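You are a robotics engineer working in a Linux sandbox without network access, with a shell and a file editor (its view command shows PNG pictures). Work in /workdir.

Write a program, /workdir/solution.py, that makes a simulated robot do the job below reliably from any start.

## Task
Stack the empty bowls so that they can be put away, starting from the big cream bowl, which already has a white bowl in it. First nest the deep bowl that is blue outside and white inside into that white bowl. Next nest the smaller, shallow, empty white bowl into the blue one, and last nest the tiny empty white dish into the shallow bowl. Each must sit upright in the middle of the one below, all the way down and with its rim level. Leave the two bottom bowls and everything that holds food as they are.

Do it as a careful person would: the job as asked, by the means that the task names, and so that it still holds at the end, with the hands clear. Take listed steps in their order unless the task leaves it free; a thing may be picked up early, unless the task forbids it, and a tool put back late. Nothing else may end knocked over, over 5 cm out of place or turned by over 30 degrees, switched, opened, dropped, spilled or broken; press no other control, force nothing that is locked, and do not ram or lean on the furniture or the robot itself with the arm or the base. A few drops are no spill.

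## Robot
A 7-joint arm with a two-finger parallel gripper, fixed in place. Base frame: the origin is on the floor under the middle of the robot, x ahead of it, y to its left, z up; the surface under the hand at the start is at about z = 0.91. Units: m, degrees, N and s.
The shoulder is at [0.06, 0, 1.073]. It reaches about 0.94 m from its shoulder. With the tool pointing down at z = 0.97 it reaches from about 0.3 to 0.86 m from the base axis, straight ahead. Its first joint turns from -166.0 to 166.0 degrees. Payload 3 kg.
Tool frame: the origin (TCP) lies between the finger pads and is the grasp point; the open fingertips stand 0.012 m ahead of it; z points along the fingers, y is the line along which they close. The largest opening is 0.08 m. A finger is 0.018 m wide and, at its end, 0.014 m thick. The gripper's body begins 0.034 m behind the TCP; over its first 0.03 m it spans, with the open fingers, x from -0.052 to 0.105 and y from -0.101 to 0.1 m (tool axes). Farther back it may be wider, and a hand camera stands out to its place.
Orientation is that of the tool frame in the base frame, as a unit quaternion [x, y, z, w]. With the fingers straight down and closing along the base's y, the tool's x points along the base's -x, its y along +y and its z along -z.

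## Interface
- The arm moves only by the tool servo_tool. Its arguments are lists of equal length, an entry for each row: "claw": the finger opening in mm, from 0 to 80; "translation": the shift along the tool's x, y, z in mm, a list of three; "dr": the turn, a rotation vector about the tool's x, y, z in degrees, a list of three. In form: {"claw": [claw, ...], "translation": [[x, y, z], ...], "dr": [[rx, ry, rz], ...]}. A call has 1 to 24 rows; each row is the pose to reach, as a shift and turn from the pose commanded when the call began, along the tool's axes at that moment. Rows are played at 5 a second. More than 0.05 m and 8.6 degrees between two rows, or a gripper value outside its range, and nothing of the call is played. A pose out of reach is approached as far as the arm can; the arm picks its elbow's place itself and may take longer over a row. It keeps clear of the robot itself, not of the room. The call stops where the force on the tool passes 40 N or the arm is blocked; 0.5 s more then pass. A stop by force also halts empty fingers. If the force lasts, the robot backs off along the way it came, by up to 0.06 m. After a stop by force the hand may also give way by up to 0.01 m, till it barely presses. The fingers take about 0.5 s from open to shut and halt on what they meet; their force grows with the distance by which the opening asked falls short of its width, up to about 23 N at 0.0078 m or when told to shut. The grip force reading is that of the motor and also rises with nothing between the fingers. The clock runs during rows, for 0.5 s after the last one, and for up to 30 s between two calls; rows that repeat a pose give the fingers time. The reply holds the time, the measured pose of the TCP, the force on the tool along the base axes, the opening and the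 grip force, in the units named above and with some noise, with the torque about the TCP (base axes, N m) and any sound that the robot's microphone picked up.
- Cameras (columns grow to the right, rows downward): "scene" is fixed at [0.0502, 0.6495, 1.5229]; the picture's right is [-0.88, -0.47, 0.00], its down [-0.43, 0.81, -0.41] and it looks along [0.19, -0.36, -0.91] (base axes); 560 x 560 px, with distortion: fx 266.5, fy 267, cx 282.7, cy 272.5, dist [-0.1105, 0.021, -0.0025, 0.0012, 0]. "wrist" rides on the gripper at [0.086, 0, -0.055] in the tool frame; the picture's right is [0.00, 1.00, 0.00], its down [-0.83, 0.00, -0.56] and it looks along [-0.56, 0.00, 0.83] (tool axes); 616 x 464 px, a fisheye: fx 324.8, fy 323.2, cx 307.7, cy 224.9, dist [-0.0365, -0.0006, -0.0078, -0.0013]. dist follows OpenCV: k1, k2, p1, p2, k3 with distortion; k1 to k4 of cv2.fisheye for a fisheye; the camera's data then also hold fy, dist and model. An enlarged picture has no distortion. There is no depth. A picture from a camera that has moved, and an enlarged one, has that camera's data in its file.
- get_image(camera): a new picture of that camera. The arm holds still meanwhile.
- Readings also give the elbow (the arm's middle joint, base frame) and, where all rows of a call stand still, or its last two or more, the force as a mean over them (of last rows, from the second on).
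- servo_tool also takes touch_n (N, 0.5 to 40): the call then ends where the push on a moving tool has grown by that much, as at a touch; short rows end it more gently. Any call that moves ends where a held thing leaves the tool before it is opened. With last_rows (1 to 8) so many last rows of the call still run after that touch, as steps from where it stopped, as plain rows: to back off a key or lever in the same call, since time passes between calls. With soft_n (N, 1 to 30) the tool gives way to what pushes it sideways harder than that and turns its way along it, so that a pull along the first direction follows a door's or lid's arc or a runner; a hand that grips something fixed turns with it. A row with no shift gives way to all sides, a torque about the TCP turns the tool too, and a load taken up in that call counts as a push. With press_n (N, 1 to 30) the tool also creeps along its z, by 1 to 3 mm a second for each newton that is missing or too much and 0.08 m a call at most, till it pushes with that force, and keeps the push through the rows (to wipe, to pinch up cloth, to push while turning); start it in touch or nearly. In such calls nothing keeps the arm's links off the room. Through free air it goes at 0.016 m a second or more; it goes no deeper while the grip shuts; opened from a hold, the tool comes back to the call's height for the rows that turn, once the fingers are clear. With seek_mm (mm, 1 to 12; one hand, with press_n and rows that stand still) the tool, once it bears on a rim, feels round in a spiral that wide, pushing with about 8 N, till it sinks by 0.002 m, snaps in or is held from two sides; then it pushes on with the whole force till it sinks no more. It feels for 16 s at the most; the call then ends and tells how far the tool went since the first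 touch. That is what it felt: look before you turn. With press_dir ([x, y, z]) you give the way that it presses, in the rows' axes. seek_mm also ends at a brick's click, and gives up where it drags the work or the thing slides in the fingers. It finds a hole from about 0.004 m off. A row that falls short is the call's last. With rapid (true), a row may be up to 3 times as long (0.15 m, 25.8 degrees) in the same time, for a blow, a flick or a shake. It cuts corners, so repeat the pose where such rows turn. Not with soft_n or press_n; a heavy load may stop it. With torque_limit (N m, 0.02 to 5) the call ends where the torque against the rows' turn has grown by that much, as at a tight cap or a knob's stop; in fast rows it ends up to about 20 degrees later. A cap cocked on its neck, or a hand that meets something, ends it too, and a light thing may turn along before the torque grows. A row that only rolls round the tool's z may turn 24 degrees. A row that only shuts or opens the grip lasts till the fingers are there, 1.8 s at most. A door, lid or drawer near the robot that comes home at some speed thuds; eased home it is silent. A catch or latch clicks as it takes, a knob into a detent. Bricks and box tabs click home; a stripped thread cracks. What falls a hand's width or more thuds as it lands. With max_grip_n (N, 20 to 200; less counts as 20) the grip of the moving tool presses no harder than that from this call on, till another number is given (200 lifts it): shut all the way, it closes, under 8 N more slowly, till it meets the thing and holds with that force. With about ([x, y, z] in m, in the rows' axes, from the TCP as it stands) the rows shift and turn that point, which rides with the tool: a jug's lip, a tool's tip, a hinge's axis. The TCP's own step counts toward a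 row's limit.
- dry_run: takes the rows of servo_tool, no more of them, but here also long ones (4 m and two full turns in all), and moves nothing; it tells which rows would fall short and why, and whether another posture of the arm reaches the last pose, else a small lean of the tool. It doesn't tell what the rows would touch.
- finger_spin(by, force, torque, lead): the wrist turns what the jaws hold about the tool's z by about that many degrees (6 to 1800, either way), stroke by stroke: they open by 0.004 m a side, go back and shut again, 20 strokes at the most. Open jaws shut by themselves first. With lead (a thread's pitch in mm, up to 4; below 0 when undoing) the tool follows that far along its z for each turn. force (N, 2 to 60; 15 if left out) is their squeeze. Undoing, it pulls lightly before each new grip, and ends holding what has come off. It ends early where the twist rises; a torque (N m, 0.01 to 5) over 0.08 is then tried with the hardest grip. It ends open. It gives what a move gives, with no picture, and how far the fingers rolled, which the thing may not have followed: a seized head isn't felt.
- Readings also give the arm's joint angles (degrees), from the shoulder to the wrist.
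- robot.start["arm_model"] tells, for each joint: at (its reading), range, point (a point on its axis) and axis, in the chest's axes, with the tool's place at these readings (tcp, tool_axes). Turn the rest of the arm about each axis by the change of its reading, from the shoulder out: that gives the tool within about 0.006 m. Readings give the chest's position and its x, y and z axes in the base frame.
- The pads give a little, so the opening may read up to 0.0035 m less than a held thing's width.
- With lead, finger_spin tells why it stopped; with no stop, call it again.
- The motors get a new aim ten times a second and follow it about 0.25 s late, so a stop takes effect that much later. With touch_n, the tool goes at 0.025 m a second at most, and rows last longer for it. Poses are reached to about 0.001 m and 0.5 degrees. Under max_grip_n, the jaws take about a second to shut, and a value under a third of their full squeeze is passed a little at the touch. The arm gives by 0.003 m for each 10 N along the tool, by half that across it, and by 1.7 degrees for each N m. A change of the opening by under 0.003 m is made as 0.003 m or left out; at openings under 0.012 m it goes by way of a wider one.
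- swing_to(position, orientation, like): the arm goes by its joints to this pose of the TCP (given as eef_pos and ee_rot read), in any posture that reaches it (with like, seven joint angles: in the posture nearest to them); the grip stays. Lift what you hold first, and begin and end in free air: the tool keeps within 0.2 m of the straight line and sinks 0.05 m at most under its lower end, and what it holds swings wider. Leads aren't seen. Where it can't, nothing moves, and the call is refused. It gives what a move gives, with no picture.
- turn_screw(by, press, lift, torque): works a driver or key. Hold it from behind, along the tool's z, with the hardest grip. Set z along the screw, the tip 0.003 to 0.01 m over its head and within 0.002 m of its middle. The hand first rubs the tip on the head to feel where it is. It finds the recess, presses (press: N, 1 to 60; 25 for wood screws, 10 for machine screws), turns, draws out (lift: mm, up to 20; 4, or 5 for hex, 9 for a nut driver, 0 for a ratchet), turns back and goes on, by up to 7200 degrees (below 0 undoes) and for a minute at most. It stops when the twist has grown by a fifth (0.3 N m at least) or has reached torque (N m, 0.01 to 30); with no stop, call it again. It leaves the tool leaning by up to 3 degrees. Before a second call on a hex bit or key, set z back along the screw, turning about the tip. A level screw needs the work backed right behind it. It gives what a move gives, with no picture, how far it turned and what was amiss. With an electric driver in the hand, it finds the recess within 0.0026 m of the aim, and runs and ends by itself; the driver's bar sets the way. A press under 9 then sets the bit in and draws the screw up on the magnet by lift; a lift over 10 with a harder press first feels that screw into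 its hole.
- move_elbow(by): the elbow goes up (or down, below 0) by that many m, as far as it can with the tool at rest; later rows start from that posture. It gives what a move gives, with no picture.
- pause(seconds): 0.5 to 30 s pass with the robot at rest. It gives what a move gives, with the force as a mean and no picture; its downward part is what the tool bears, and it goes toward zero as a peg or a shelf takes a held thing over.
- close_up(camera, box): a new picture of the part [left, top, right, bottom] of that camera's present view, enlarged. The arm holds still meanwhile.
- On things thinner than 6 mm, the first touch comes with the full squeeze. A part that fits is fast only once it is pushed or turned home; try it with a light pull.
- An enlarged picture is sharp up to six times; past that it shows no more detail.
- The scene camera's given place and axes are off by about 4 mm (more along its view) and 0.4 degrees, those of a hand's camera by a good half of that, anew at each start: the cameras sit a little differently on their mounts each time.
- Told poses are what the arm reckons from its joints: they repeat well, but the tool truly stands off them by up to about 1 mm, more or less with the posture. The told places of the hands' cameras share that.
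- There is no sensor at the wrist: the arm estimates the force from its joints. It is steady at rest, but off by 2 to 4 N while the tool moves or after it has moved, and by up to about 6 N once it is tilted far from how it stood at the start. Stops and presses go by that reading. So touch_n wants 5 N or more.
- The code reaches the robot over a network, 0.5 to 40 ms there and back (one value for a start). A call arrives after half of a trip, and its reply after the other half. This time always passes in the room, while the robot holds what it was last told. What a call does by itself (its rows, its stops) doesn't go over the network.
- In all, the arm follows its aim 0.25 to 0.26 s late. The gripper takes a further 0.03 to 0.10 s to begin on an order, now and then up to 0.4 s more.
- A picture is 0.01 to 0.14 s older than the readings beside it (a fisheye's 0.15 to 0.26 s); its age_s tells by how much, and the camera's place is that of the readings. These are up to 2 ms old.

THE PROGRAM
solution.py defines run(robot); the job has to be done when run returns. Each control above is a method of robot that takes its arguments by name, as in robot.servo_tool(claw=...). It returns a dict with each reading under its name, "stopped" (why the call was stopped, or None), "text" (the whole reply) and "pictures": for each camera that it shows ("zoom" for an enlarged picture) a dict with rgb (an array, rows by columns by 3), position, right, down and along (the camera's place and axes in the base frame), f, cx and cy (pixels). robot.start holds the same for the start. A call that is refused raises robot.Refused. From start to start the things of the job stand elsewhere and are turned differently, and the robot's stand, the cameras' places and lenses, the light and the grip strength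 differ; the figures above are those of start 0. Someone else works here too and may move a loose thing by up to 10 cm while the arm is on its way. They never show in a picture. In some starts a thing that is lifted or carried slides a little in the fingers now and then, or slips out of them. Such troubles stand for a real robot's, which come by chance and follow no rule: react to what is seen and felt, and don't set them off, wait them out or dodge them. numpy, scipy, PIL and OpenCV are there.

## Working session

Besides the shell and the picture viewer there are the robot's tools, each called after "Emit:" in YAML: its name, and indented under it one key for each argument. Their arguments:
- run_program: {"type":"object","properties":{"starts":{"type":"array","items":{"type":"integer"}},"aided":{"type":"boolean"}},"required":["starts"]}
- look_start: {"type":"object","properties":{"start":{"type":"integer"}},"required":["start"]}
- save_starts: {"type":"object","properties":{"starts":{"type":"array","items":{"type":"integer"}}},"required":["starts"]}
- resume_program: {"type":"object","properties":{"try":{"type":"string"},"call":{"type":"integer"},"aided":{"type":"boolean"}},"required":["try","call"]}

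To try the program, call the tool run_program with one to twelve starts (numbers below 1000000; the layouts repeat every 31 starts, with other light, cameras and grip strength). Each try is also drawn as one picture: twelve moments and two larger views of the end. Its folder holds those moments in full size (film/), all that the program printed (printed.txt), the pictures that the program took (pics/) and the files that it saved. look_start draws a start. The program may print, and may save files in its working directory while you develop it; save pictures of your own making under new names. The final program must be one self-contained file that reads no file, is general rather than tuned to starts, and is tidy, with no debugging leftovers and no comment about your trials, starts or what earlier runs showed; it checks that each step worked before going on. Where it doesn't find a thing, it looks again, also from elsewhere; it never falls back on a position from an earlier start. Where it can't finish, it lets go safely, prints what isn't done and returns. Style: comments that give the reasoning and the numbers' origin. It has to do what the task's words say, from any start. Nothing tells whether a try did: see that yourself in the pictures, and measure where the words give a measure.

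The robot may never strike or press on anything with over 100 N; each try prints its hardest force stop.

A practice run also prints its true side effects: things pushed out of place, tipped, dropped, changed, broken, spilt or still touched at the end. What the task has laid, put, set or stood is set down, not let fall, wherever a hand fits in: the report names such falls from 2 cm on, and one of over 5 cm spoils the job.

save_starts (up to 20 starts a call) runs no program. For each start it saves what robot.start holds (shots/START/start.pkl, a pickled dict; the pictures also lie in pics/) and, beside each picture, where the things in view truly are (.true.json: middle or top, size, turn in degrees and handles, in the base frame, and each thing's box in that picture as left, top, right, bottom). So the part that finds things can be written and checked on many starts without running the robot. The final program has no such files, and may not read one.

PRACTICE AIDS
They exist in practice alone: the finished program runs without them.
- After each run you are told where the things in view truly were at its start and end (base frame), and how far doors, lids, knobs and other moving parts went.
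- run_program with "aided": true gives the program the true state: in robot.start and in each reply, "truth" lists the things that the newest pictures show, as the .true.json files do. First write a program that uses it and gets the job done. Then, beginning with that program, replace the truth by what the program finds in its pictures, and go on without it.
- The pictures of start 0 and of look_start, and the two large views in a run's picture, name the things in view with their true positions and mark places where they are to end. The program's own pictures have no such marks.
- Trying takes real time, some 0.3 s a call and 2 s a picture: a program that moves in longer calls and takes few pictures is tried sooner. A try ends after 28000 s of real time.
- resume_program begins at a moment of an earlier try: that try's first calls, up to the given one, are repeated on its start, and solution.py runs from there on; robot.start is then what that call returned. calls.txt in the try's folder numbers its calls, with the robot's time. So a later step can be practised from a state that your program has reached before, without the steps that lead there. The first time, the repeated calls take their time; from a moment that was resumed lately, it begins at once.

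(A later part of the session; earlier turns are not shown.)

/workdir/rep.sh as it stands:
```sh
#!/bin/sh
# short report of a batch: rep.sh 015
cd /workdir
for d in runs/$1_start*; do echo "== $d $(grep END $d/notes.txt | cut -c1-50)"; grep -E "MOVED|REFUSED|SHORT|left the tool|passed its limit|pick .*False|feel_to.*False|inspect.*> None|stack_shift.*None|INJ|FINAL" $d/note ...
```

Emit:
run_program:
  starts: [20,21,23,24,25,27,28,29,30,10,2422,1022]
  aided: true

```text
start 20: the program ran to its end; ended at 260 s after 171 calls; force stops 0; side effects: none; picture: runs/032_start20/film.png
truly, at the start (base frame, m): cereal bowl middle [0.134, 0.467, 0.944], turned -144.0 degrees; rice bowl top [0.382, 0.382, 0.926], turned -45.0 degrees; small white bowl middle [0.17, 0.711, 0.931], turned -45.0 degrees; rice bowl top [0.134, 0.467, 0.918], turned -144.0 degrees; sauce dish middle [0.3, 0.607, 0.923], turned 38.0 degrees; white bowl top [0.17, 0.711, 0.916], turned -45.0 degrees; serving bowl middle [0.382, 0.382, 0.96], turned -45.0 degrees; cereal bowl middle [0.382, 0.382, 0.952], turned -45.0 degrees; lid middle [0.025, 0.846, 1.163], turned -42.0 degrees; peeled chestnut middle [-0.032, 0.741, 0.962], turned -152.0 degrees; teaspoon middle [0.148, 0.803, 0.95], turned 7.0 degrees; peeled chestnut middle [-0.051, 0.711, 0.952], turned -143.0 degrees; star anise middle [0.237, 0.795, 0.921], turned -45.0 degrees; star anise middle [0.244, 0.804, 0.93], turned -12.0 degrees; green cup middle [0.101, 0.796, 0.935], turned -143.0 degrees; star anise middle [0.26, 0.794, 0.923], turned -26.0 degrees
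truly, at the end (base frame, m): cereal bowl middle [0.381, 0.381, 0.977], turned 154.0 degrees; rice bowl top [0.382, 0.382, 0.926], turned -45.0 degrees; small white bowl middle [0.381, 0.381, 0.972], turned -76.0 degrees; rice bowl top [0.381, 0.381, 0.951], turned 154.0 degrees; sauce dish middle [0.381, 0.381, 0.97], turned 30.0 degrees; white bowl top [0.381, 0.382, 0.957], turned -76.0 degrees; lid middle [0.593, 0.327, 1.093], turned -45.0 degrees; serving bowl middle [0.382, 0.382, 0.96], turned -45.0 degrees; cereal bowl middle [0.382, 0.382, 0.952], turned -45.0 degrees; soy sauce bottle middle [0.593, 0.327, 1.004], turned -45.0 degrees; dial middle [0.686, 0.375, 0.958], turned to 0.0 degrees (shut 0.0, open 355.0); goji berry dish middle [0.435, 0.682, 0.928], turned -45.0 degrees; kitchen timer middle [0.686, 0.375, 0.927], turned -35.0 degrees
truly, parts that move: dial turns from 0 (shut) to 355 (open) degrees: 0 at the start, 0 to 0 on the way, 0 at the end; front right burner knob turns from 0 (shut) to 270 (open) degrees: 180 at the start, 180 to 180 on the way, 180 at the end; cutlery drawer slides from 0 (shut) to 420 (open) mm: 0 at the start, 0 to 0 on the way, 0 at the end
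Done: all three bowls are nested.

start 21: the program ran to its end; ended at 289 s after 193 calls; force stops 0; side effects: none; picture: runs/032_start21/film.png
truly, at the start (base frame, m): cereal bowl middle [0.007, 0.511, 0.944], turned 110.0 degrees; rice bowl top [0.311, 0.382, 0.926], turned -45.0 degrees; small white bowl middle [0.099, 0.711, 0.931], turned -45.0 degrees; rice bowl top [0.007, 0.511, 0.918], turned 110.0 degrees; sauce dish middle [0.249, 0.662, 0.923], turned 135.0 degrees; white bowl top [0.099, 0.711, 0.916], turned -45.0 degrees; serving bowl middle [0.311, 0.382, 0.96], turned -45.0 degrees; cereal bowl middle [0.311, 0.382, 0.952], turned -45.0 degrees; lid middle [-0.046, 0.846, 1.163], turned -42.0 degrees; peeled chestnut middle [-0.122, 0.711, 0.952], turned -143.0 degrees; peeled chestnut middle [-0.147, 0.707, 0.963], turned -159.0 degrees; peeled chestnut middle [-0.103, 0.741, 0.962], turned -152.0 degrees; peeled chestnut middle [-0.125, 0.736, 0.966], turned -50.0 degrees; peeled chestnut middle [-0.141, 0.706, 0.94], turned -28.0 degrees; peeled chestnut middle [-0.159, 0.729, 0.973], turned 136.0 degrees; peeled chestnut middle [-0.11, 0.736, 0.944], turned 19.0 degrees
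truly, at the end (base frame, m): cereal bowl middle [0.312, 0.381, 0.977], turned 67.0 degrees; rice bowl top [0.311, 0.382, 0.926], turned -45.0 degrees; small white bowl middle [0.312, 0.381, 0.971], turned -75.0 degrees; rice bowl top [0.312, 0.381, 0.951], turned 67.0 degrees; sauce dish middle [0.312, 0.382, 0.969], turned 117.0 degrees; white bowl top [0.312, 0.381, 0.957], turned -75.0 degrees; lid middle [0.522, 0.327, 1.093], turned -45.0 degrees; serving bowl middle [0.311, 0.382, 0.96], turned -45.0 degrees; cereal bowl middle [0.311, 0.382, 0.952], turned -45.0 degrees; soy sauce bottle middle [0.522, 0.327, 1.004], turned -45.0 degrees; dial middle [0.615, 0.375, 0.958], turned to 0.0 degrees (shut 0.0, open 355.0); goji berry dish middle [0.364, 0.683, 0.928], turned -45.0 degrees; kitchen timer middle [0.615, 0.375, 0.927], turned -35.0 degrees
truly, parts that move: dial turns from 0 (shut) to 355 (open) degrees: 0 at the start, 0 to 0 on the way, 0 at the end; kitchen scale tare button slides from 0 (shut) to 2 (open) mm: -0 at the start, -0 to -0 on the way, -0 at the end; front right burner knob turns from 0 (shut) to 270 (open) degrees: 180 at the start, 180 to 180 on the way, 180 at the end; cutlery drawer slides from 0 (shut) to 420 (open) mm: 0 at the start, 0 to 0 on the way, 0 at the end
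Done: all three bowls are nested.

start 23: the program ran to its end; ended at 260 s after 171 calls; force stops 0; side effects: none; picture: runs/032_start23/film.png
truly, at the start (base frame, m): cereal bowl middle [0.358, 0.483, 0.944], turned -100.0 degrees; rice bowl top [0.49, 0.1, 0.926], turned -90.0 degrees; small white bowl middle [0.573, 0.482, 0.931], turned -90.0 degrees; rice bowl top [0.358, 0.483, 0.918], turned -100.0 degrees; sauce dish middle [0.595, 0.355, 0.923], turned -114.0 degrees; white bowl top [0.573, 0.482, 0.916], turned -90.0 degrees; serving bowl middle [0.49, 0.1, 0.96], turned -90.0 degrees; cereal bowl middle [0.49, 0.1, 0.952], turned -90.0 degrees; lid middle [0.6, -0.088, 1.093], turned -90.0 degrees; soy sauce bottle middle [0.6, -0.088, 1.004], turned -90.0 degrees
truly, at the end (base frame, m): cereal bowl middle [0.491, 0.096, 0.977], turned -157.0 degrees; rice bowl top [0.49, 0.099, 0.926], turned -91.0 degrees; small white bowl middle [0.491, 0.096, 0.971], turned -120.0 degrees; rice bowl top [0.491, 0.096, 0.951], turned -157.0 degrees; sauce dish middle [0.491, 0.095, 0.969], turned -114.0 degrees; white bowl top [0.491, 0.096, 0.957], turned -120.0 degrees; lid middle [0.6, -0.088, 1.093], turned -90.0 degrees; serving bowl middle [0.49, 0.1, 0.96], turned -90.0 degrees; cereal bowl middle [0.49, 0.099, 0.952], turned -91.0 degrees; soy sauce bottle middle [0.6, -0.088, 1.004], turned -90.0 degrees; dial middle [0.7, -0.12, 0.958], turned to 0.0 degrees (shut 0.0, open 355.0); goji berry dish middle [0.74, 0.275, 0.928], turned -90.0 degrees; kitchen timer middle [0.7, -0.12, 0.927], turned -80.0 degrees; cutlery drawer middle [0.5, 0.054, 0.768], slid to 0.0 (shut 0.0, open 0.42)
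truly, parts that move: dial turns from 0 (shut) to 355 (open) degrees: 0 at the start, 0 to 0 on the way, 0 at the end; kitchen scale tare button slides from 0 (shut) to 2 (open) mm: -0 at the start, -0 to -0 on the way, -0 at the end; cutlery drawer slides from 0 (shut) to 420 (open) mm: 0 at the start, 0 to 0 on the way, 0 at the end
Done: all three bowls are nested.

start 24: the program ran to its end; ended at 265 s after 171 calls; force stops 0; side effects: none; picture: runs/032_start24/film.png
truly, at the start (base frame, m): cereal bowl middle [0.113, 0.52, 0.944], turned -37.0 degrees; rice bowl top [0.346, 0.417, 0.926], turned -45.0 degrees; small white bowl middle [0.135, 0.746, 0.931], turned -45.0 degrees; rice bowl top [0.113, 0.52, 0.918], turned -37.0 degrees; sauce dish middle [0.265, 0.694, 0.923], turned -98.0 degrees; white bowl top [0.135, 0.746, 0.916], turned -45.0 degrees; lid middle [0.557, 0.362, 1.093], turned -45.0 degrees; serving bowl middle [0.346, 0.417, 0.96], turned -45.0 degrees; cereal bowl middle [0.346, 0.417, 0.952], turned -45.0 degrees; soy sauce bottle middle [0.557, 0.362, 1.004], turned -45.0 degrees
truly, at the end (base frame, m): cereal bowl middle [0.346, 0.418, 0.977], turned -66.0 degrees; rice bowl top [0.346, 0.417, 0.926], turned -45.0 degrees; small white bowl middle [0.346, 0.418, 0.972], turned -74.0 degrees; rice bowl top [0.346, 0.418, 0.951], turned -66.0 degrees; sauce dish middle [0.347, 0.419, 0.97], turned -117.0 degrees; white bowl top [0.346, 0.418, 0.957], turned -74.0 degrees; lid middle [0.557, 0.362, 1.093], turned -45.0 degrees; serving bowl middle [0.346, 0.417, 0.96], turned -45.0 degrees; cereal bowl middle [0.346, 0.417, 0.952], turned -45.0 degrees; soy sauce bottle middle [0.557, 0.362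, 1.004], turned -45.0 degrees; dial middle [0.651, 0.41, 0.958], turned to 0.0 degrees (shut 0.0, open 355.0); goji berry dish middle [0.4, 0.718, 0.928], turned -45.0 degrees; kitchen timer middle [0.651, 0.41, 0.927], turned -35.0 degrees
truly, parts that move: dial turns from 0 (shut) to 355 (open) degrees: 0 at the start, 0 to 0 on the way, 0 at the end; kitchen scale tare button slides from 0 (shut) to 2 (open) mm: -0 at the start, -0 to -0 on the way, -0 at the end; cutlery drawer slides from 0 (shut) to 420 (open) mm: 0 at the start, 0 to 0 on the way, 0 at the end
Done: all three bowls are nested.

start 25: the program ran to its end; ended at 297 s after 194 calls; force stops 0; side effects: none; picture: runs/032_start25/film.png
truly, at the start (base frame, m): cereal bowl middle [0.014, 0.519, 0.944], turned 6.0 degrees; rice bowl top [0.346, 0.346, 0.926], turned -45.0 degrees; small white bowl middle [0.135, 0.675, 0.931], turned -45.0 degrees; rice bowl top [0.014, 0.519, 0.918], turned 6.0 degrees; sauce dish middle [0.276, 0.562, 0.923], turned 74.0 degrees; white bowl top [0.135, 0.675, 0.916], turned -45.0 degrees; peeled chestnut middle [-0.111, 0.672, 0.963], turned -159.0 degrees; peeled chestnut middle [-0.087, 0.676, 0.952], turned -143.0 degrees; lid middle [-0.01, 0.81, 1.163], turned -42.0 degrees; peeled chestnut middle [-0.123, 0.694, 0.973], turned 136.0 degrees; peeled chestnut middle [-0.089, 0.701, 0.966], turned -50.0 degrees; peeled chestnut middle [-0.067, 0.706, 0.962], turned -152.0 degrees; peeled chestnut middle [-0.105, 0.67, 0.94], turned -28.0 degrees; peeled chestnut middle [-0.135, 0.663, 0.944], turned 141.0 degrees; serving bowl middle [0.346, 0.346, 0.96], turned -45.0 degrees
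truly, at the end (base frame, m): cereal bowl middle [0.344, 0.347, 0.977], turned -30.0 degrees; rice bowl top [0.346, 0.346, 0.926], turned -45.0 degrees; small white bowl middle [0.344, 0.347, 0.972], turned -80.0 degrees; rice bowl top [0.344, 0.347, 0.951], turned -30.0 degrees; sauce dish middle [0.344, 0.345, 0.97], turned -55.0 degrees; white bowl top [0.344, 0.347, 0.957], turned -80.0 degrees; serving bowl middle [0.346, 0.346, 0.96], turned -45.0 degrees; cereal bowl middle [0.346, 0.346, 0.952], turned -45.0 degrees; lid middle [0.557, 0.291, 1.093], turned -45.0 degrees; soy sauce bottle middle [0.557, 0.291, 1.004], turned -45.0 degrees; goji berry dish middle [0.4, 0.647, 0.928], turned -45.0 degrees; dial middle [0.651, 0.339, 0.958], turned to 0.0 degrees (shut 0.0, open 355.0); kitchen timer middle [0.651, 0.339, 0.927], turned -35.0 degrees
truly, parts that move: dial turns from 0 (shut) to 355 (open) degrees: 0 at the start, 0 to 0 on the way, 0 at the end; kitchen scale tare button slides from 0 (shut) to 2 (open) mm: -0 at the start, -0 to -0 on the way, -0 at the end; front right burner knob turns from 0 (shut) to 270 (open) degrees: 180 at the start, 180 to 180 on the way, 180 at the end
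Done: all three bowls are nested.

start 27: the program ran to its end; ended at 256 s after 171 calls; force stops 0; side effects: none; picture: runs/032_start27/film.png
truly, at the start (base frame, m): cereal bowl middle [0.07, 0.555, 0.944], turned -144.0 degrees; rice bowl top [0.346, 0.417, 0.926], turned -45.0 degrees; small white bowl middle [0.135, 0.746, 0.931], turned -45.0 degrees; rice bowl top [0.07, 0.555, 0.918], turned -144.0 degrees; sauce dish middle [0.3, 0.673, 0.923], turned 142.0 degrees; white bowl top [0.135, 0.746, 0.916], turned -45.0 degrees; spring onion piece middle [-0.343, 0.559, 0.954], turned 22.0 degrees; clay pot middle [-0.389, 0.601, 0.993], turned -45.0 degrees; spring onion piece middle [-0.358, 0.558, 0.955], turned 28.0 degrees; peeled chestnut middle [-0.112, 0.742, 0.963], turned -159.0 degrees; peeled chestnut middle [-0.123, 0.764, 0.973], turned 136.0 degrees; ginger slice middle [-0.375, 0.544, 0.952], turned -45.0 degrees; spring onion piece middle [-0.377, 0.564, 0.956], turned -164.0 degrees; ginger slice middle [-0.345, 0.657, 0.953], turned -47.0 degrees; spring onion piece middle [-0.367, 0.606, 0.953], turned 148.0 degrees; peeled chestnut middle [-0.146, 0.781, 0.973], turned 82.0 degrees
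truly, at the end (base frame, m): cereal bowl middle [0.347, 0.416, 0.977], turned -176.0 degrees; rice bowl top [0.346, 0.417, 0.926], turned -45.0 degrees; small white bowl middle [0.346, 0.416, 0.971], turned -74.0 degrees; rice bowl top [0.347, 0.416, 0.951], turned -176.0 degrees; sauce dish middle [0.346, 0.417, 0.969], turned 170.0 degrees; white bowl top [0.346, 0.416, 0.957], turned -74.0 degrees; lid middle [0.557, 0.362, 1.093], turned -45.0 degrees; serving bowl middle [0.346, 0.417, 0.96], turned -45.0 degrees; cereal bowl middle [0.346, 0.417, 0.952], turned -45.0 degrees; soy sauce bottle middle [0.557, 0.362, 1.004], turned -45.0 degrees; dial middle [0.65, 0.41, 0.958], turned to 0.0 degrees (shut 0.0, open 355.0); goji berry dish middle [0.399, 0.718, 0.928], turned -45.0 degrees; kitchen timer middle [0.65, 0.41, 0.927], turned -35.0 degrees
truly, parts that move: dial turns from 0 (shut) to 355 (open) degrees: 0 at the start, 0 to 0 on the way, 0 at the end; kitchen scale tare button slides from 0 (shut) to 2 (open) mm: -0 at the start, -0 to -0 on the way, -0 at the end; front right burner knob turns from 0 (shut) to 270 (open) degrees: 180 at the start, 180 to 180 on the way, 180 at the end
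Done: all three bowls are nested.

start 28: the program ran to its end; ended at 281 s after 193 calls; force stops 0; side effects: none; picture: runs/032_start28/film.png
truly, at the start (base frame, m): cereal bowl middle [0.042, 0.458, 0.944], turned 129.0 degrees; rice bowl top [0.311, 0.382, 0.926], turned -45.0 degrees; small white bowl middle [0.1, 0.711, 0.931], turned -45.0 degrees; rice bowl top [0.042, 0.458, 0.918], turned 129.0 degrees; sauce dish middle [0.228, 0.614, 0.923], turned -94.0 degrees; white bowl top [0.1, 0.711, 0.916], turned -45.0 degrees; serving bowl middle [0.311, 0.382, 0.96], turned -45.0 degrees; cereal bowl middle [0.311, 0.382, 0.952], turned -45.0 degrees; lid middle [0.522, 0.327, 1.093], turned -45.0 degrees; soy sauce bottle middle [0.522, 0.327, 1.004], turned -45.0 degrees
truly, at the end (base frame, m): cereal bowl middle [0.312, 0.383, 0.977], turned 107.0 degrees; rice bowl top [0.311, 0.382, 0.926], turned -45.0 degrees; small white bowl middle [0.312, 0.383, 0.971], turned -74.0 degrees; rice bowl top [0.312, 0.383, 0.951], turned 107.0 degrees; sauce dish middle [0.312, 0.383, 0.969], turned -92.0 degrees; white bowl top [0.312, 0.383, 0.957], turned -74.0 degrees; lid middle [0.522, 0.327, 1.093], turned -45.0 degrees; serving bowl middle [0.311, 0.382, 0.96], turned -45.0 degrees; cereal bowl middle [0.311, 0.382, 0.952], turned -45.0 degrees; soy sauce bottle middle [0.522, 0.327, 1.004], turned -45.0 degrees; dial middle [0.615, 0.375, 0.958], turned to 0.0 degrees (shut 0.0, open 355.0); goji berry dish middle [0.364, 0.682, 0.928], turned -45.0 degrees; kitchen timer middle [0.615, 0.375, 0.927], turned -35.0 degrees
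truly, parts that move: dial turns from 0 (shut) to 355 (open) degrees: 0 at the start, 0 to 0 on the way, 0 at the end; kitchen scale tare button slides from 0 (shut) to 2 (open) mm: -0 at the start, -0 to -0 on the way, -0 at the end
Done: all three bowls are nested.

start 29: the program ran to its end; ended at 263 s after 171 calls; force stops 0; side effects: none; picture: runs/032_start29/film.png
truly, at the start (base frame, m): cereal bowl middle [0.393, 0.381, 0.944], turned 41.0 degrees; rice bowl top [0.49, 0.05, 0.926], turned -90.0 degrees; small white bowl middle [0.573, 0.432, 0.931], turned -90.0 degrees; rice bowl top [0.393, 0.381, 0.918], turned 41.0 degrees; sauce dish middle [0.636, 0.287, 0.923], turned 2.0 degrees; white bowl top [0.573, 0.432, 0.916], turned -90.0 degrees; lid middle [0.6, -0.138, 1.093], turned -90.0 degrees; serving bowl middle [0.49, 0.05, 0.96], turned -90.0 degrees; cereal bowl middle [0.49, 0.05, 0.952], turned -90.0 degrees; soy sauce bottle middle [0.6, -0.138, 1.004], turned -90.0 degrees
truly, at the end (base frame, m): cereal bowl middle [0.49, 0.051, 0.977], turned -9.0 degrees; rice bowl top [0.49, 0.05, 0.926], turned -90.0 degrees; small white bowl middle [0.49, 0.052, 0.971], turned -123.0 degrees; rice bowl top [0.49, 0.051, 0.951], turned -9.0 degrees; sauce dish middle [0.49, 0.051, 0.969], turned -17.0 degrees; white bowl top [0.49, 0.052, 0.957], turned -123.0 degrees; serving bowl middle [0.49, 0.05, 0.96], turned -90.0 degrees; cereal bowl middle [0.49, 0.05, 0.952], turned -90.0 degrees; lid middle [0.6, -0.138, 1.093], turned -90.0 degrees; soy sauce bottle middle [0.6, -0.138, 1.004], turned -90.0 degrees; goji berry dish middle [0.74, 0.225, 0.928], turned -90.0 degrees; dial middle [0.7, -0.17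, 0.958], turned to 0.0 degrees (shut 0.0, open 355.0); kitchen timer middle [0.7, -0.17, 0.927], turned -80.0 degrees
truly, parts that move: dial turns from 0 (shut) to 355 (open) degrees: 0 at the start, 0 to 0 on the way, 0 at the end; kitchen scale tare button slides from 0 (shut) to 2 (open) mm: -0 at the start, -0 to -0 on the way, -0 at the end; cutlery drawer slides from 0 (shut) to 420 (open) mm: 0 at the start, 0 to 0 on the way, 0 at the end; front right burner knob turns from 0 (shut) to 270 (open) degrees: 180 at the start, 180 to 180 on the way, 180 at the end; toaster oven door turns from 0 (shut) to 88 (open) degrees: -0 at the start, -0 to -0 on the way, -0 at the end
Done: all three bowls are nested.

start 30: the program ran to its end; ended at 259 s after 171 calls; force stops 0; side effects: none; picture: runs/032_start30/film.png
truly, at the start (base frame, m): cereal bowl middle [0.016, 0.551, 0.944], turned -33.0 degrees; rice bowl top [0.311, 0.382, 0.926], turned -45.0 degrees; small white bowl middle [0.099, 0.711, 0.931], turned -45.0 degrees; rice bowl top [0.016, 0.551, 0.918], turned -33.0 degrees; sauce dish middle [0.23, 0.661, 0.923], turned 42.0 degrees; white bowl top [0.099, 0.711, 0.916], turned -45.0 degrees; serving bowl middle [0.311, 0.382, 0.96], turned -45.0 degrees; cereal bowl middle [0.311, 0.382, 0.952], turned -45.0 degrees; lid middle [-0.046, 0.846, 1.163], turned -42.0 degrees
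truly, at the end (base frame, m): cereal bowl middle [0.314, 0.381, 0.977], turned -73.0 degrees; rice bowl top [0.311, 0.382, 0.926], turned -45.0 degrees; small white bowl middle [0.314, 0.381, 0.971], turned -75.0 degrees; rice bowl top [0.314, 0.381, 0.951], turned -73.0 degrees; sauce dish middle [0.315, 0.382, 0.969], turned 23.0 degrees; white bowl top [0.314, 0.381, 0.957], turned -75.0 degrees; lid middle [0.522, 0.327, 1.093], turned -45.0 degrees; serving bowl middle [0.311, 0.382, 0.96], turned -45.0 degrees; cereal bowl middle [0.311, 0.382, 0.952], turned -45.0 degrees; soy sauce bottle middle [0.522, 0.327, 1.004], turned -45.0 degrees; dial middle [0.615, 0.375, 0.958], turned to 0.0 degrees (shut 0.0, open 355.0); goji berry dish middle [0.364, 0.683, 0.928], turned -45.0 degrees; kitchen timer middle [0.615, 0.375, 0.927], turned -35.0 degrees
truly, parts that move: dial turns from 0 (shut) to 355 (open) degrees: 0 at the start, 0 to 0 on the way, 0 at the end; kitchen scale tare button slides from 0 (shut) to 2 (open) mm: -0 at the start, -0 to -0 on the way, -0 at the end; front right burner knob turns from 0 (shut) to 270 (open) degrees: 180 at the start, 180 to 180 on the way, 180 at the end
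Done: all three bowls are nested.

start 10: the program ran to its end; ended at 258 s after 171 calls; force stops 0; side effects: none; picture: runs/032_start10/film.png
truly, at the start (base frame, m): cereal bowl middle [0.021, 0.485, 0.944], turned -56.0 degrees; rice bowl top [0.346, 0.346, 0.926], turned -45.0 degrees; small white bowl middle [0.135, 0.675, 0.931], turned -45.0 degrees; rice bowl top [0.021, 0.485, 0.918], turned -56.0 degrees; sauce dish middle [0.255, 0.584, 0.923], turned 95.0 degrees; white bowl top [0.135, 0.675, 0.916], turned -45.0 degrees; spring onion piece middle [-0.343, 0.488, 0.954], turned 22.0 degrees; spring onion piece middle [-0.358, 0.488, 0.955], turned 28.0 degrees; clay pot middle [-0.389, 0.53, 0.993], turned -45.0 degrees; peeled chestnut middle [-0.111, 0.672, 0.963], turned -159.0 degrees; ginger slice middle [-0.375, 0.473, 0.952], turned -45.0 degrees; peeled chestnut middle [-0.123, 0.694, 0.973], turned 136.0 degrees; spring onion piece middle [-0.377, 0.493, 0.956], turned -164.0 degrees; peeled chestnut middle [-0.135, 0.663, 0.944], turned 141.0 degrees; ginger slice middle [-0.345, 0.587, 0.953], turned -47.0 degrees; spring onion piece middle [-0.367, 0.535, 0.953], turned 148.0 degrees
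truly, at the end (base frame, m): cereal bowl middle [0.347, 0.347, 0.977], turned -109.0 degrees; rice bowl top [0.346, 0.346, 0.926], turned -45.0 degrees; small white bowl middle [0.346, 0.347, 0.972], turned -79.0 degrees; rice bowl top [0.347, 0.347, 0.951], turned -109.0 degrees; sauce dish middle [0.346, 0.347, 0.97], turned 84.0 degrees; white bowl top [0.346, 0.348, 0.957], turned -79.0 degrees; lid middle [0.557, 0.291, 1.093], turned -45.0 degrees; serving bowl middle [0.346, 0.346, 0.96], turned -45.0 degrees; cereal bowl middle [0.346, 0.346, 0.952], turned -45.0 degrees; soy sauce bottle middle [0.557, 0.291, 1.004], turned -45.0 degrees; dial middle [0.651, 0.339, 0.958], turned to 0.0 degrees (shut 0.0, open 355.0); goji berry dish middle [0.4, 0.647, 0.928], turned -45.0 degrees; kitchen timer middle [0.651, 0.339, 0.927], turned -35.0 degrees
truly, parts that move: dial turns from 0 (shut) to 355 (open) degrees: 0 at the start, 0 to 0 on the way, 0 at the end; kitchen scale tare button slides from 0 (shut) to 2 (open) mm: -0 at the start, -0 to -0 on the way, -0 at the end; front right burner knob turns from 0 (shut) to 270 (open) degrees: 180 at the start, 180 to 180 on the way, 180 at the end
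Done: all three bowls are nested.

start 2422: the program ran to its end; ended at 279 s after 181 calls; force stops 0; side effects: none; picture: runs/032_start2422/film.png
truly, at the start (base frame, m): cereal bowl middle [0.042, 0.54, 0.944], turned -64.0 degrees; rice bowl top [0.346, 0.417, 0.926], turned -45.0 degrees; small white bowl middle [0.135, 0.746, 0.931], turned -45.0 degrees; rice bowl top [0.042, 0.54, 0.918], turned -64.0 degrees; sauce dish middle [0.218, 0.598, 0.923], turned -16.0 degrees; white bowl top [0.135, 0.746, 0.916], turned -45.0 degrees; spring onion piece middle [-0.343, 0.559, 0.954], turned 22.0 degrees; spring onion piece middle [-0.358, 0.558, 0.955], turned 28.0 degrees; ginger slice middle [-0.375, 0.544, 0.952], turned -45.0 degrees; garlic clove middle [-0.398, 0.53, 0.954], turned -114.0 degrees; spring onion piece middle [-0.377, 0.564, 0.956], turned -164.0 degrees; clay pot middle [-0.389, 0.601, 0.993], turned -45.0 degrees; spring onion piece middle [-0.43, 0.542, 0.959], turned 140.0 degrees; ginger slice middle [-0.443, 0.529, 0.963], turned -56.0 degrees; front right burner knob middle [-0.248, 0.477, 0.866], turned to 180.0 degrees (shut 0.0, open 270.0); rear right burner knob middle [-0.331, 0.394, 0.866], turned to 0.0 degrees (shut 0.0, open 270.0)
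truly, at the end (base frame, m): cereal bowl middle [0.346, 0.418, 0.977], turned -99.0 degrees; rice bowl top [0.346, 0.417, 0.926], turned -45.0 degrees; small white bowl middle [0.346, 0.417, 0.971], turned -75.0 degrees; rice bowl top [0.346, 0.418, 0.951], turned -99.0 degrees; sauce dish middle [0.346, 0.418, 0.969], turned 74.0 degrees; white bowl top [0.346, 0.417, 0.957], turned -75.0 degrees; lid middle [0.557, 0.362, 1.093], turned -45.0 degrees; serving bowl middle [0.346, 0.417, 0.96], turned -45.0 degrees; cereal bowl middle [0.346, 0.417, 0.952], turned -45.0 degrees; soy sauce bottle middle [0.557, 0.362, 1.004], turned -45.0 degrees; dial middle [0.65, 0.41, 0.958], turned to 0.0 degrees (shut 0.0, open 355.0); goji berry dish middle [0.399, 0.718, 0.928], turned -45.0 degrees; kitchen timer middle [0.65, 0.41, 0.927], turned -35.0 degrees
truly, parts that move: front right burner knob turns from 0 (shut) to 270 (open) degrees: 180 at the start, 180 to 180 on the way, 180 at the end; rear right burner knob turns from 0 (shut) to 270 (open) degrees: 0 at the start, 0 to 0 on the way, 0 at the end; dial turns from 0 (shut) to 355 (open) degrees: 0 at the start, 0 to 0 on the way, 0 at the end; kitchen scale tare button slides from 0 (shut) to 2 (open) mm: -0 at the start, -0 to -0 on the way, -0 at the end
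Done: all three bowls are nested.

start 1022: the program ran to its end; ended at 294 s after 193 calls; force stops 0; side effects: none; picture: runs/032_start1022/film.png
truly, at the start (base frame, m): cereal bowl middle [0.016, 0.551, 0.944], turned -33.0 degrees; rice bowl top [0.311, 0.382, 0.926], turned -45.0 degrees; small white bowl middle [0.1, 0.711, 0.931], turned -45.0 degrees; rice bowl top [0.016, 0.551, 0.918], turned -33.0 degrees; sauce dish middle [0.23, 0.661, 0.923], turned 42.0 degrees; white bowl top [0.1, 0.711, 0.916], turned -45.0 degrees; spring onion piece middle [-0.378, 0.523, 0.954], turned 22.0 degrees; spring onion piece middle [-0.393, 0.523, 0.955], turned 28.0 degrees; clay pot middle [-0.424, 0.566, 0.993], turned -45.0 degrees; peeled chestnut middle [-0.147, 0.707, 0.963], turned -159.0 degrees; ginger slice middle [-0.38, 0.622, 0.953], turned -47.0 degrees; peeled chestnut middle [-0.158, 0.729, 0.973], turned 136.0 degrees; ginger slice middle [-0.411, 0.508, 0.952], turned -45.0 degrees; peeled chestnut middle [-0.17, 0.698, 0.944], turned 141.0 degrees; spring onion piece middle [-0.412, 0.529, 0.956], turned -164.0 degrees; spring onion piece middle [-0.402, 0.57, 0.953], turned 148.0 degrees
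truly, at the end (base frame, m): cereal bowl middle [0.31, 0.381, 0.977], turned -83.0 degrees; rice bowl top [0.311, 0.382, 0.926], turned -45.0 degrees; small white bowl middle [0.31, 0.38, 0.972], turned -75.0 degrees; rice bowl top [0.31, 0.381, 0.951], turned -83.0 degrees; sauce dish middle [0.311, 0.38, 0.97], turned 23.0 degrees; white bowl top [0.31, 0.38, 0.957], turned -75.0 degrees; lid middle [0.522, 0.327, 1.093], turned -45.0 degrees; serving bowl middle [0.311, 0.382, 0.96], turned -45.0 degrees; cereal bowl middle [0.311, 0.382, 0.952], turned -45.0 degrees; soy sauce bottle middle [0.522, 0.327, 1.004], turned -45.0 degrees; dial middle [0.615, 0.375, 0.958], turned to 0.0 degrees (shut 0.0, open 355.0); goji berry dish middle [0.364, 0.682, 0.928], turned -45.0 degrees; kitchen timer middle [0.615, 0.375, 0.927], turned -35.0 degrees
truly, parts that move: dial turns from 0 (shut) to 355 (open) degrees: 0 at the start, 0 to 0 on the way, 0 at the end; kitchen scale tare button slides from 0 (shut) to 2 (open) mm: -0 at the start, -0 to -0 on the way, -0 at the end
Done: all three bowls are nested.
```

```bash
cd /workdir; ./rep.sh 031; ./rep.sh 032
```

```text
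== runs/031_start2205  296.0 END 44 pictures 461 s real
  69.7 MOVED blue [0.042, 0.54, 0.944] [0.013, 0.628, 0.944] 0 tcp [0.0451, 0.4343, 1.0757]
  77.6 #17 pick blue Rim([0.041, 0.54, 0.978],0.0) -> False w 30.4 tcp [0.0456, 0.4349, 1.0753]
 296.0 FINAL ('blue', [1.0, 1.0, 25.0], 0) ('sh', [0.0, 0.0, -6.0], 0) ('dish', [1.0, 0.0, -2.0], 0)
   widths: blue 4.6 sh 73.0 dish 36.9  sweeps 1 misfits b0.19 b0.36 s0.26 b0.38 s0.27 d0.21  heldz 3.3 0.5 0.4 
== runs/032_start10  258.4 END 39 pictures 479 s real
 258.4 FINAL ('blue', [1.0, 1.0, 25.0], 0) ('sh', [-1.0, 0.0, -5.0], 1) ('dish', [0.0, 0.0, -2.0], 1)
   widths: blue 4.7 sh 73.3 dish 39.4  sweeps 1 misfits b0.16 b0.17 s0.23 b0.20 s0.30 d0.18  heldz 1.3 0.6 1.5 
== runs/032_start1022  293.7 END 44 pictures 593 s real
  69.1 MOVED blue [0.016, 0.551, 0.944] [-0.011, 0.622, 0.944] 0 tcp [0.0427, 0.4481, 1.0754]
  77.1 #17 pick blue Rim([0.016, 0.55, 0.978],0.0) -> False w 29.8 tcp [0.0418, 0.4485, 1.0757]
 293.7 FINAL ('blue', [-1.0, -1.0, 25.0], 0) ('sh', [0.0, -1.0, -5.0], 1) ('dish', [1.0, 0.0, -2.0], 1)
   widths: blue 3.2 sh 73.8 dish 41.1  sweeps 1 misfits b0.35 b0.29 s0.38 b0.27 s0.32 d0.20  heldz -0.9 1.1 1.0 
== runs/032_start20  260.2 END 39 pictures 466 s real
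 260.2 FINAL ('blue', [-1.0, -1.0, 25.0], 0) ('sh', [0.0, 0.0, -5.0], 0) ('dish', [0.0, 0.0, -2.0], 0)
   widths: blue 4.1 sh 72.9 dish 37.0  sweeps 1 misfits b0.28 b0.26 s0.12 b0.25 s0.17 d0.19  heldz 0.9 0.3 -0.9 
== runs/032_start21  289.4 END 44 pictures 592 s real
  67.0 MOVED blue [0.007, 0.511, 0.944] [0.066, 0.471, 0.944] 0 tcp [0.017, 0.4055, 1.0766]
  74.8 #17 pick blue Rim([0.007, 0.511, 0.978],0.0) -> False w 30.2 tcp [0.0176, 0.406, 1.0762]
 289.4 FINAL ('blue', [1.0, -1.0, 25.0], 0) ('sh', [0.0, 0.0, -6.0], 0) ('dish', [0.0, 1.0, -2.0], 0)
   widths: blue 3.1 sh 73.4 dish 37.0  sweeps 1 misfits b0.24 b0.24 s0.21 b0.24 s0.25 d0.22  heldz -0.1 0.7 0.6 
== runs/032_start23  259.6 END 39 pictures 465 s real
 259.6 FINAL ('blue', [1.0, -3.0, 25.0], 0) ('sh', [0.0, 0.0, -6.0], 0) ('dish', [0.0, -1.0, -2.0], 0)
   widths: blue 3.6 sh 71.3 dish 35.0  sweeps 1 misfits b0.77 b0.81 s0.22 b0.81 s0.23 d0.23  heldz 1.3 2.0 -0.4 
== runs/032_start24  264.9 END 39 pictures 461 s real
 264.9 FINAL ('blue', [0.0, 1.0, 25.0], 0) ('sh', [0.0, 0.0, -5.0], 0) ('dish', [1.0, 1.0, -2.0], 0)
   widths: blue 4.6 sh 73.7 dish 39.1  sweeps 1 misfits b0.19 b0.22 s0.25 b0.21 s0.27 d0.18  heldz 0.3 1.0 1.6 
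== runs/032_start2422  279.4 END 39 pictures 478 s real
   0.0 REFUSED swing_to it found no way there; nothing moved
 279.4 FINAL ('blue', [0.0, 1.0, 25.0], 0) ('sh', [0.0, -1.0, -6.0], 1) ('dish', [0.0, 1.0, -2.0], 1)
   widths: blue 4.3 sh 74.2 dish 39.0  sweeps 1 misfits b0.29 b0.19 s0.27 b0.20 s0.20 d0.13  heldz 0.6 1.1 -0.2 
== runs/032_start25  296.8 END 44 pictures 618 s real
  68.0 MOVED blue [0.014, 0.519, 0.944] [0.09, 0.484, 0.944] 0 tcp [0.0408, 0.4169, 1.0754]
  75.9 #17 pick blue Rim([0.014, 0.519, 0.978],0.0) -> False w 29.9 tcp [0.0412, 0.4173, 1.0765]
 296.8 FINAL ('blue', [-2.0, 1.0, 25.0], 0) ('sh', [0.0, 0.0, -5.0], 0) ('dish', [0.0, -2.0, -2.0], 0)
   widths: blue 3.4 sh 73.4 dish 39.4  sweeps 1 misfits b0.57 b0.62 s0.21 b0.62 s0.17 d0.41  heldz 0.7 0.7 2.0 
== runs/032_start27  256.4 END 39 pictures 462 s real
 256.4 FINAL ('blue', [1.0, -1.0, 25.0], 0) ('sh', [-1.0, 0.0, -6.0], 0) ('dish', [0.0, 1.0, -2.0], 0)
   widths: blue 4.6 sh 74.3 dish 37.9  sweeps 1 misfits b0.18 b0.18 s0.20 b0.20 s0.19 d0.08  heldz 0.6 1.4 0.7 
== runs/032_start28  281.4 END 44 pictures 566 s real
  66.0 MOVED blue [0.042, 0.458, 0.944] [0.13, 0.489, 0.944] 0 tcp [-0.0519, 0.5088, 1.0762]
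  73.8 #17 pick blue Rim([0.041, 0.458, 0.978],0.0) -> False w 29.6 tcp [-0.0518, 0.5068, 1.0753]
 281.4 FINAL ('blue', [1.0, 1.0, 25.0], 0) ('sh', [0.0, 0.0, -6.0], 0) ('dish', [0.0, 0.0, -2.0], 0)
   widths: blue 4.8 sh 73.1 dish 36.4  sweeps 1 misfits b0.24 b0.18 s0.13 b0.21 s0.19 d0.21  heldz 1.0 1.2 -0.9 
== runs/032_start29  262.7 END 39 pictures 471 s real
 262.7 FINAL ('blue', [0.0, 1.0, 25.0], 0) ('sh', [0.0, 1.0, -6.0], 1) ('dish', [0.0, -1.0, -2.0], 1)
   widths: blue 4.5 sh 73.4 dish 39.3  sweeps 1 misfits b0.35 b0.28 s0.28 b0.28 s0.21 d0.14  heldz -0.7 0.8 1.7 
== runs/032_start30  258.9 END 39 pictures 481 s real
 258.9 FINAL ('blue', [3.0, -1.0, 25.0], 0) ('sh', [0.0, 0.0, -6.0], 0) ('dish', [1.0, 1.0, -2.0], 0)
   widths: blue 3.2 sh 73.1 dish 36.2  sweeps 1 misfits b0.49 b0.54 s0.13 b0.55 s0.13 d0.15  heldz 0.9 1.0 0.2 
```

```bash
cd /workdir && ls && cat build.sh && wc -l dev/*.py && cat dev/motion.py
```

```text
build.sh
dev
old
ov.py
pics
rep.sh
runs
shots
solution.py
start0
#!/bin/sh
cd /workdir; cat dev/motion.py dev/vision.py dev/job.py > solution.py
[ "$1" = clean ] || cat dev/hook.py >> solution.py
python -c "import ast;ast.parse(open('/workdir/solution.py').read())"
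   14 dev/data.py
   20 dev/e1.py
   37 dev/e2.py
   55 dev/e3.py
   86 dev/e4.py
   49 dev/e5.py
   80 dev/e6.py
   18 dev/fk.py
   81 dev/hook.py
  401 dev/job.py
   46 dev/lib0.py
  153 dev/motion.py
   47 dev/prof.py
    8 dev/starts.py
  249 dev/vision.py
   19 dev/vl.py
 1363 total
"""Nest the blue bowl, the shallow bowl and the tiny dish into the white bowl in the cream one.

Each bowl is found by its rim, a circle of known size, in the wrist camera's pictures. It is
looked at again as the hand comes down, gripped, carried to the stack and set down by feel. Its
seat is then measured from three sides, and it is set anew unless it sits level in the middle.

Lengths are in m, angles in degrees and finger openings in mm. A pose is a place p and a rotation
matrix R. Sizes of bowls are measured from pictures; those of the robot are from its description.
"""
from collections import Counter, namedtuple
from itertools import product

import cv2
import numpy as np
from scipy.ndimage import gaussian_filter1d
from scipy.optimize import least_squares
from scipy.spatial.transform import Rotation as Rot

# ---------------------------------------------------------------------------------- the arm

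SHOULDER = np.array([0.06, 0.0])
UP = np.array([0.0, 0.0, 1.0])
FINGERS_DOWN = Rot.from_matrix(np.diag([-1.0, 1.0, -1.0]))


def bearing(p):
    return np.degrees(np.arctan2(p[1] - SHOULDER[1], p[0] - SHOULDER[0]))


def reach(p):
    return np.linalg.norm(p[:2] - SHOULDER)


def polar(angle, radius, z):
    """The place at this bearing and reach from the shoulder."""
    a = np.radians(angle)
    return np.array([SHOULDER[0] + radius * np.cos(a), SHOULDER[1] + radius * np.sin(a), z])


def attitude(yaw, roll=0.0, pitch=0.0):
    """Fingers down, turned about the vertical and then leant about the tool's x and y."""
    lean = Rot.from_rotvec([roll, pitch, 0.0], degrees=True)
    return (Rot.from_euler("z", yaw, degrees=True) * FINGERS_DOWN * lean).as_matrix()


def angles(p, R):
    """Inverse of attitude(). The last joint's range is centred on a yaw 45 degrees past the
    bearing; counting from there keeps a blend of two yaws away from the joint's stops."""
    q = (FINGERS_DOWN.inv() * Rot.from_matrix(R)).as_quat()
    middle = bearing(p) + 45.0
    yaw = middle + (-2 * np.degrees(np.arctan2(q[2], q[3])) - middle + 180) % 360 - 180
    return np.array([yaw, *Rot.from_matrix(attitude(yaw).T @ R).as_rotvec(degrees=True)[:2]])


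def waypoint(p, R):
    return np.array([bearing(p), reach(p), p[2], *angles(p, R)])


def arc(w0, w1):
    """The path round the shoulder between two waypoints, as a function of the part gone."""
    def pose_at(f):
        w = w0 + f * (w1 - w0)
        return polar(*w[:3]), attitude(*w[3:])
    return pose_at


class Arm:
    """Moves to poses in the base frame, and keeps the newest reading."""

    def __init__(self, robot):
        self.robot, self.reading, self.claw = robot, robot.start, 80.0

    @property
    def p(self):
        return np.array(self.reading["eef_pos"], float)

    @property
    def R(self):
        return Rot.from_quat(self.reading["ee_rot"]).as_matrix()

    @property
    def width(self):
        return 1000 * self.reading["grip_width"]

    def rows(self, poses):
        p0, R0 = self.p, self.R
        return dict(claw=[self.claw] * len(poses),
                    translation=[(1000 * R0.T @ (p - p0)).tolist() for p, _ in poses],
                    dr=[Rot.from_matrix(R0.T @ R).as_rotvec(degrees=True).tolist() for _, R in poses])

    def can_follow(self, poses):
        return "fall short" not in self.robot.dry_run(**self.rows(poses))["text"]

    def follow(self, pose_at, step=0.04, **guard):
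        """Play a path, easing in and out; False if the arm was stopped or fell short. No row is
        over `step` or 7.5 degrees (0.05 m and 8.6 are allowed); easing peaks at 1.5 times the mean."""
        coarse = [pose_at(f) for f in np.linspace(0, 1, 11)]
        rows = 10 * max(max(np.linalg.norm(p1 - p0) / step, np.degrees(Rot.from_matrix(R0.T @ R1).magnitude()) / 7.5)
                        for (p0, R0), (p1, R1) in zip(coarse, coarse[1:]))
        t = np.linspace(0, 1, int(np.ceil(1.5 * rows)) + 2)[1:]
        poses = [pose_at(f) for f in t * t * (3 - 2 * t)] + [coarse[-1]]
        for part in np.array_split(np.arange(len(poses)), (len(poses) + 23) // 24):
            self.reading = self.robot.servo_tool(**self.rows([poses[i] for i in part]), **guard)
            if self.reading["stopped"] or "out of reach" in self.reading["text"]:
                return False
        return True

    def move(self, p, R=None, **how):
        """Go along a straight line."""
        p0, p1 = self.p, np.asarray(p, float)
        a0, a1 = angles(p0, self.R), angles(p1, self.R if R is None else R)
        return self.follow(lambda f: (p0 + f * (p1 - p0), attitude(*(a0 + f * (a1 - a0)))), **how)

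    def take(self, route):
        """Follow arcs through these waypoints, if a dry run finds no fault with them."""
        route = np.array([waypoint(self.p, self.R), *route], float)
        legs = [arc(*ends) for ends in zip(route, route[1:])]
        n = 24 // len(legs)
        return (self.can_follow([leg(f) for leg in legs for f in np.arange(1, n + 1) / n])
                and all(self.follow(leg) for leg in legs))

    def swing(self, p, R):
        """Go through free air by the joints. Asking for the upright posture, with the elbow over
        the line to the hand, keeps the elbow from wandering sideways over many turns of the wrist."""
        upright = [bearing(p), 200 * (reach(p) - 0.52), 0, 100, 0, 90, bearing(p) - angles(p, R)[0]]
        try:
            self.reading = self.robot.swing_to(position=p.tolist(), like=upright,
                                               orientation=Rot.from_matrix(R).as_quat().tolist())
        except self.robot.Refused:
            return self.take([waypoint(p, R)])
        return not self.reading["stopped"]

    def grip(self, claw, step=80.0):
        """Set the opening, by at most `step` mm a row."""
        n = int(np.clip(np.ceil(abs(claw - self.width) / step), 1, 24))
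        self.claw = float(claw)
        self.reading = self.robot.servo_tool(claw=np.linspace(self.width, claw, n + 1)[1:].clip(0, 80).tolist(),
                                             translation=[[0, 0, 0]] * n, dr=[[0, 0, 0]] * n)

    def leave_start(self):
        """Bring the hand out over the counter. A mast 1.63 m high stands at a bearing of about 135
        degrees. A forearm that begins behind it has to draw back, reach up and pass over its top."""
        b = min(bearing(self.p), 70.0)
        for back, far, high in product((175, 160), (0.55, 0.6, 0.5), (1.8, 1.86)):
            if self.swing(polar(b, 0.5, 1.25), attitude(b)):
                return True
            if self.take([[140, far, min(self.p[2] + 0.02, 1.32), 0, 0, 0], [back, 0.5, 1.32, back - 70, 0, 0],
                          [back, 0.45, 1.55, back - 20, 0, -45], [back, 0.33, high, back, 0, -90],
                          [b, 0.33, high, b, 0, -90], [b, 0.5, 1.5, b, 0, -45], [b, 0.5, 1.25, b, 0, 0]]):
                return True
        return False
```

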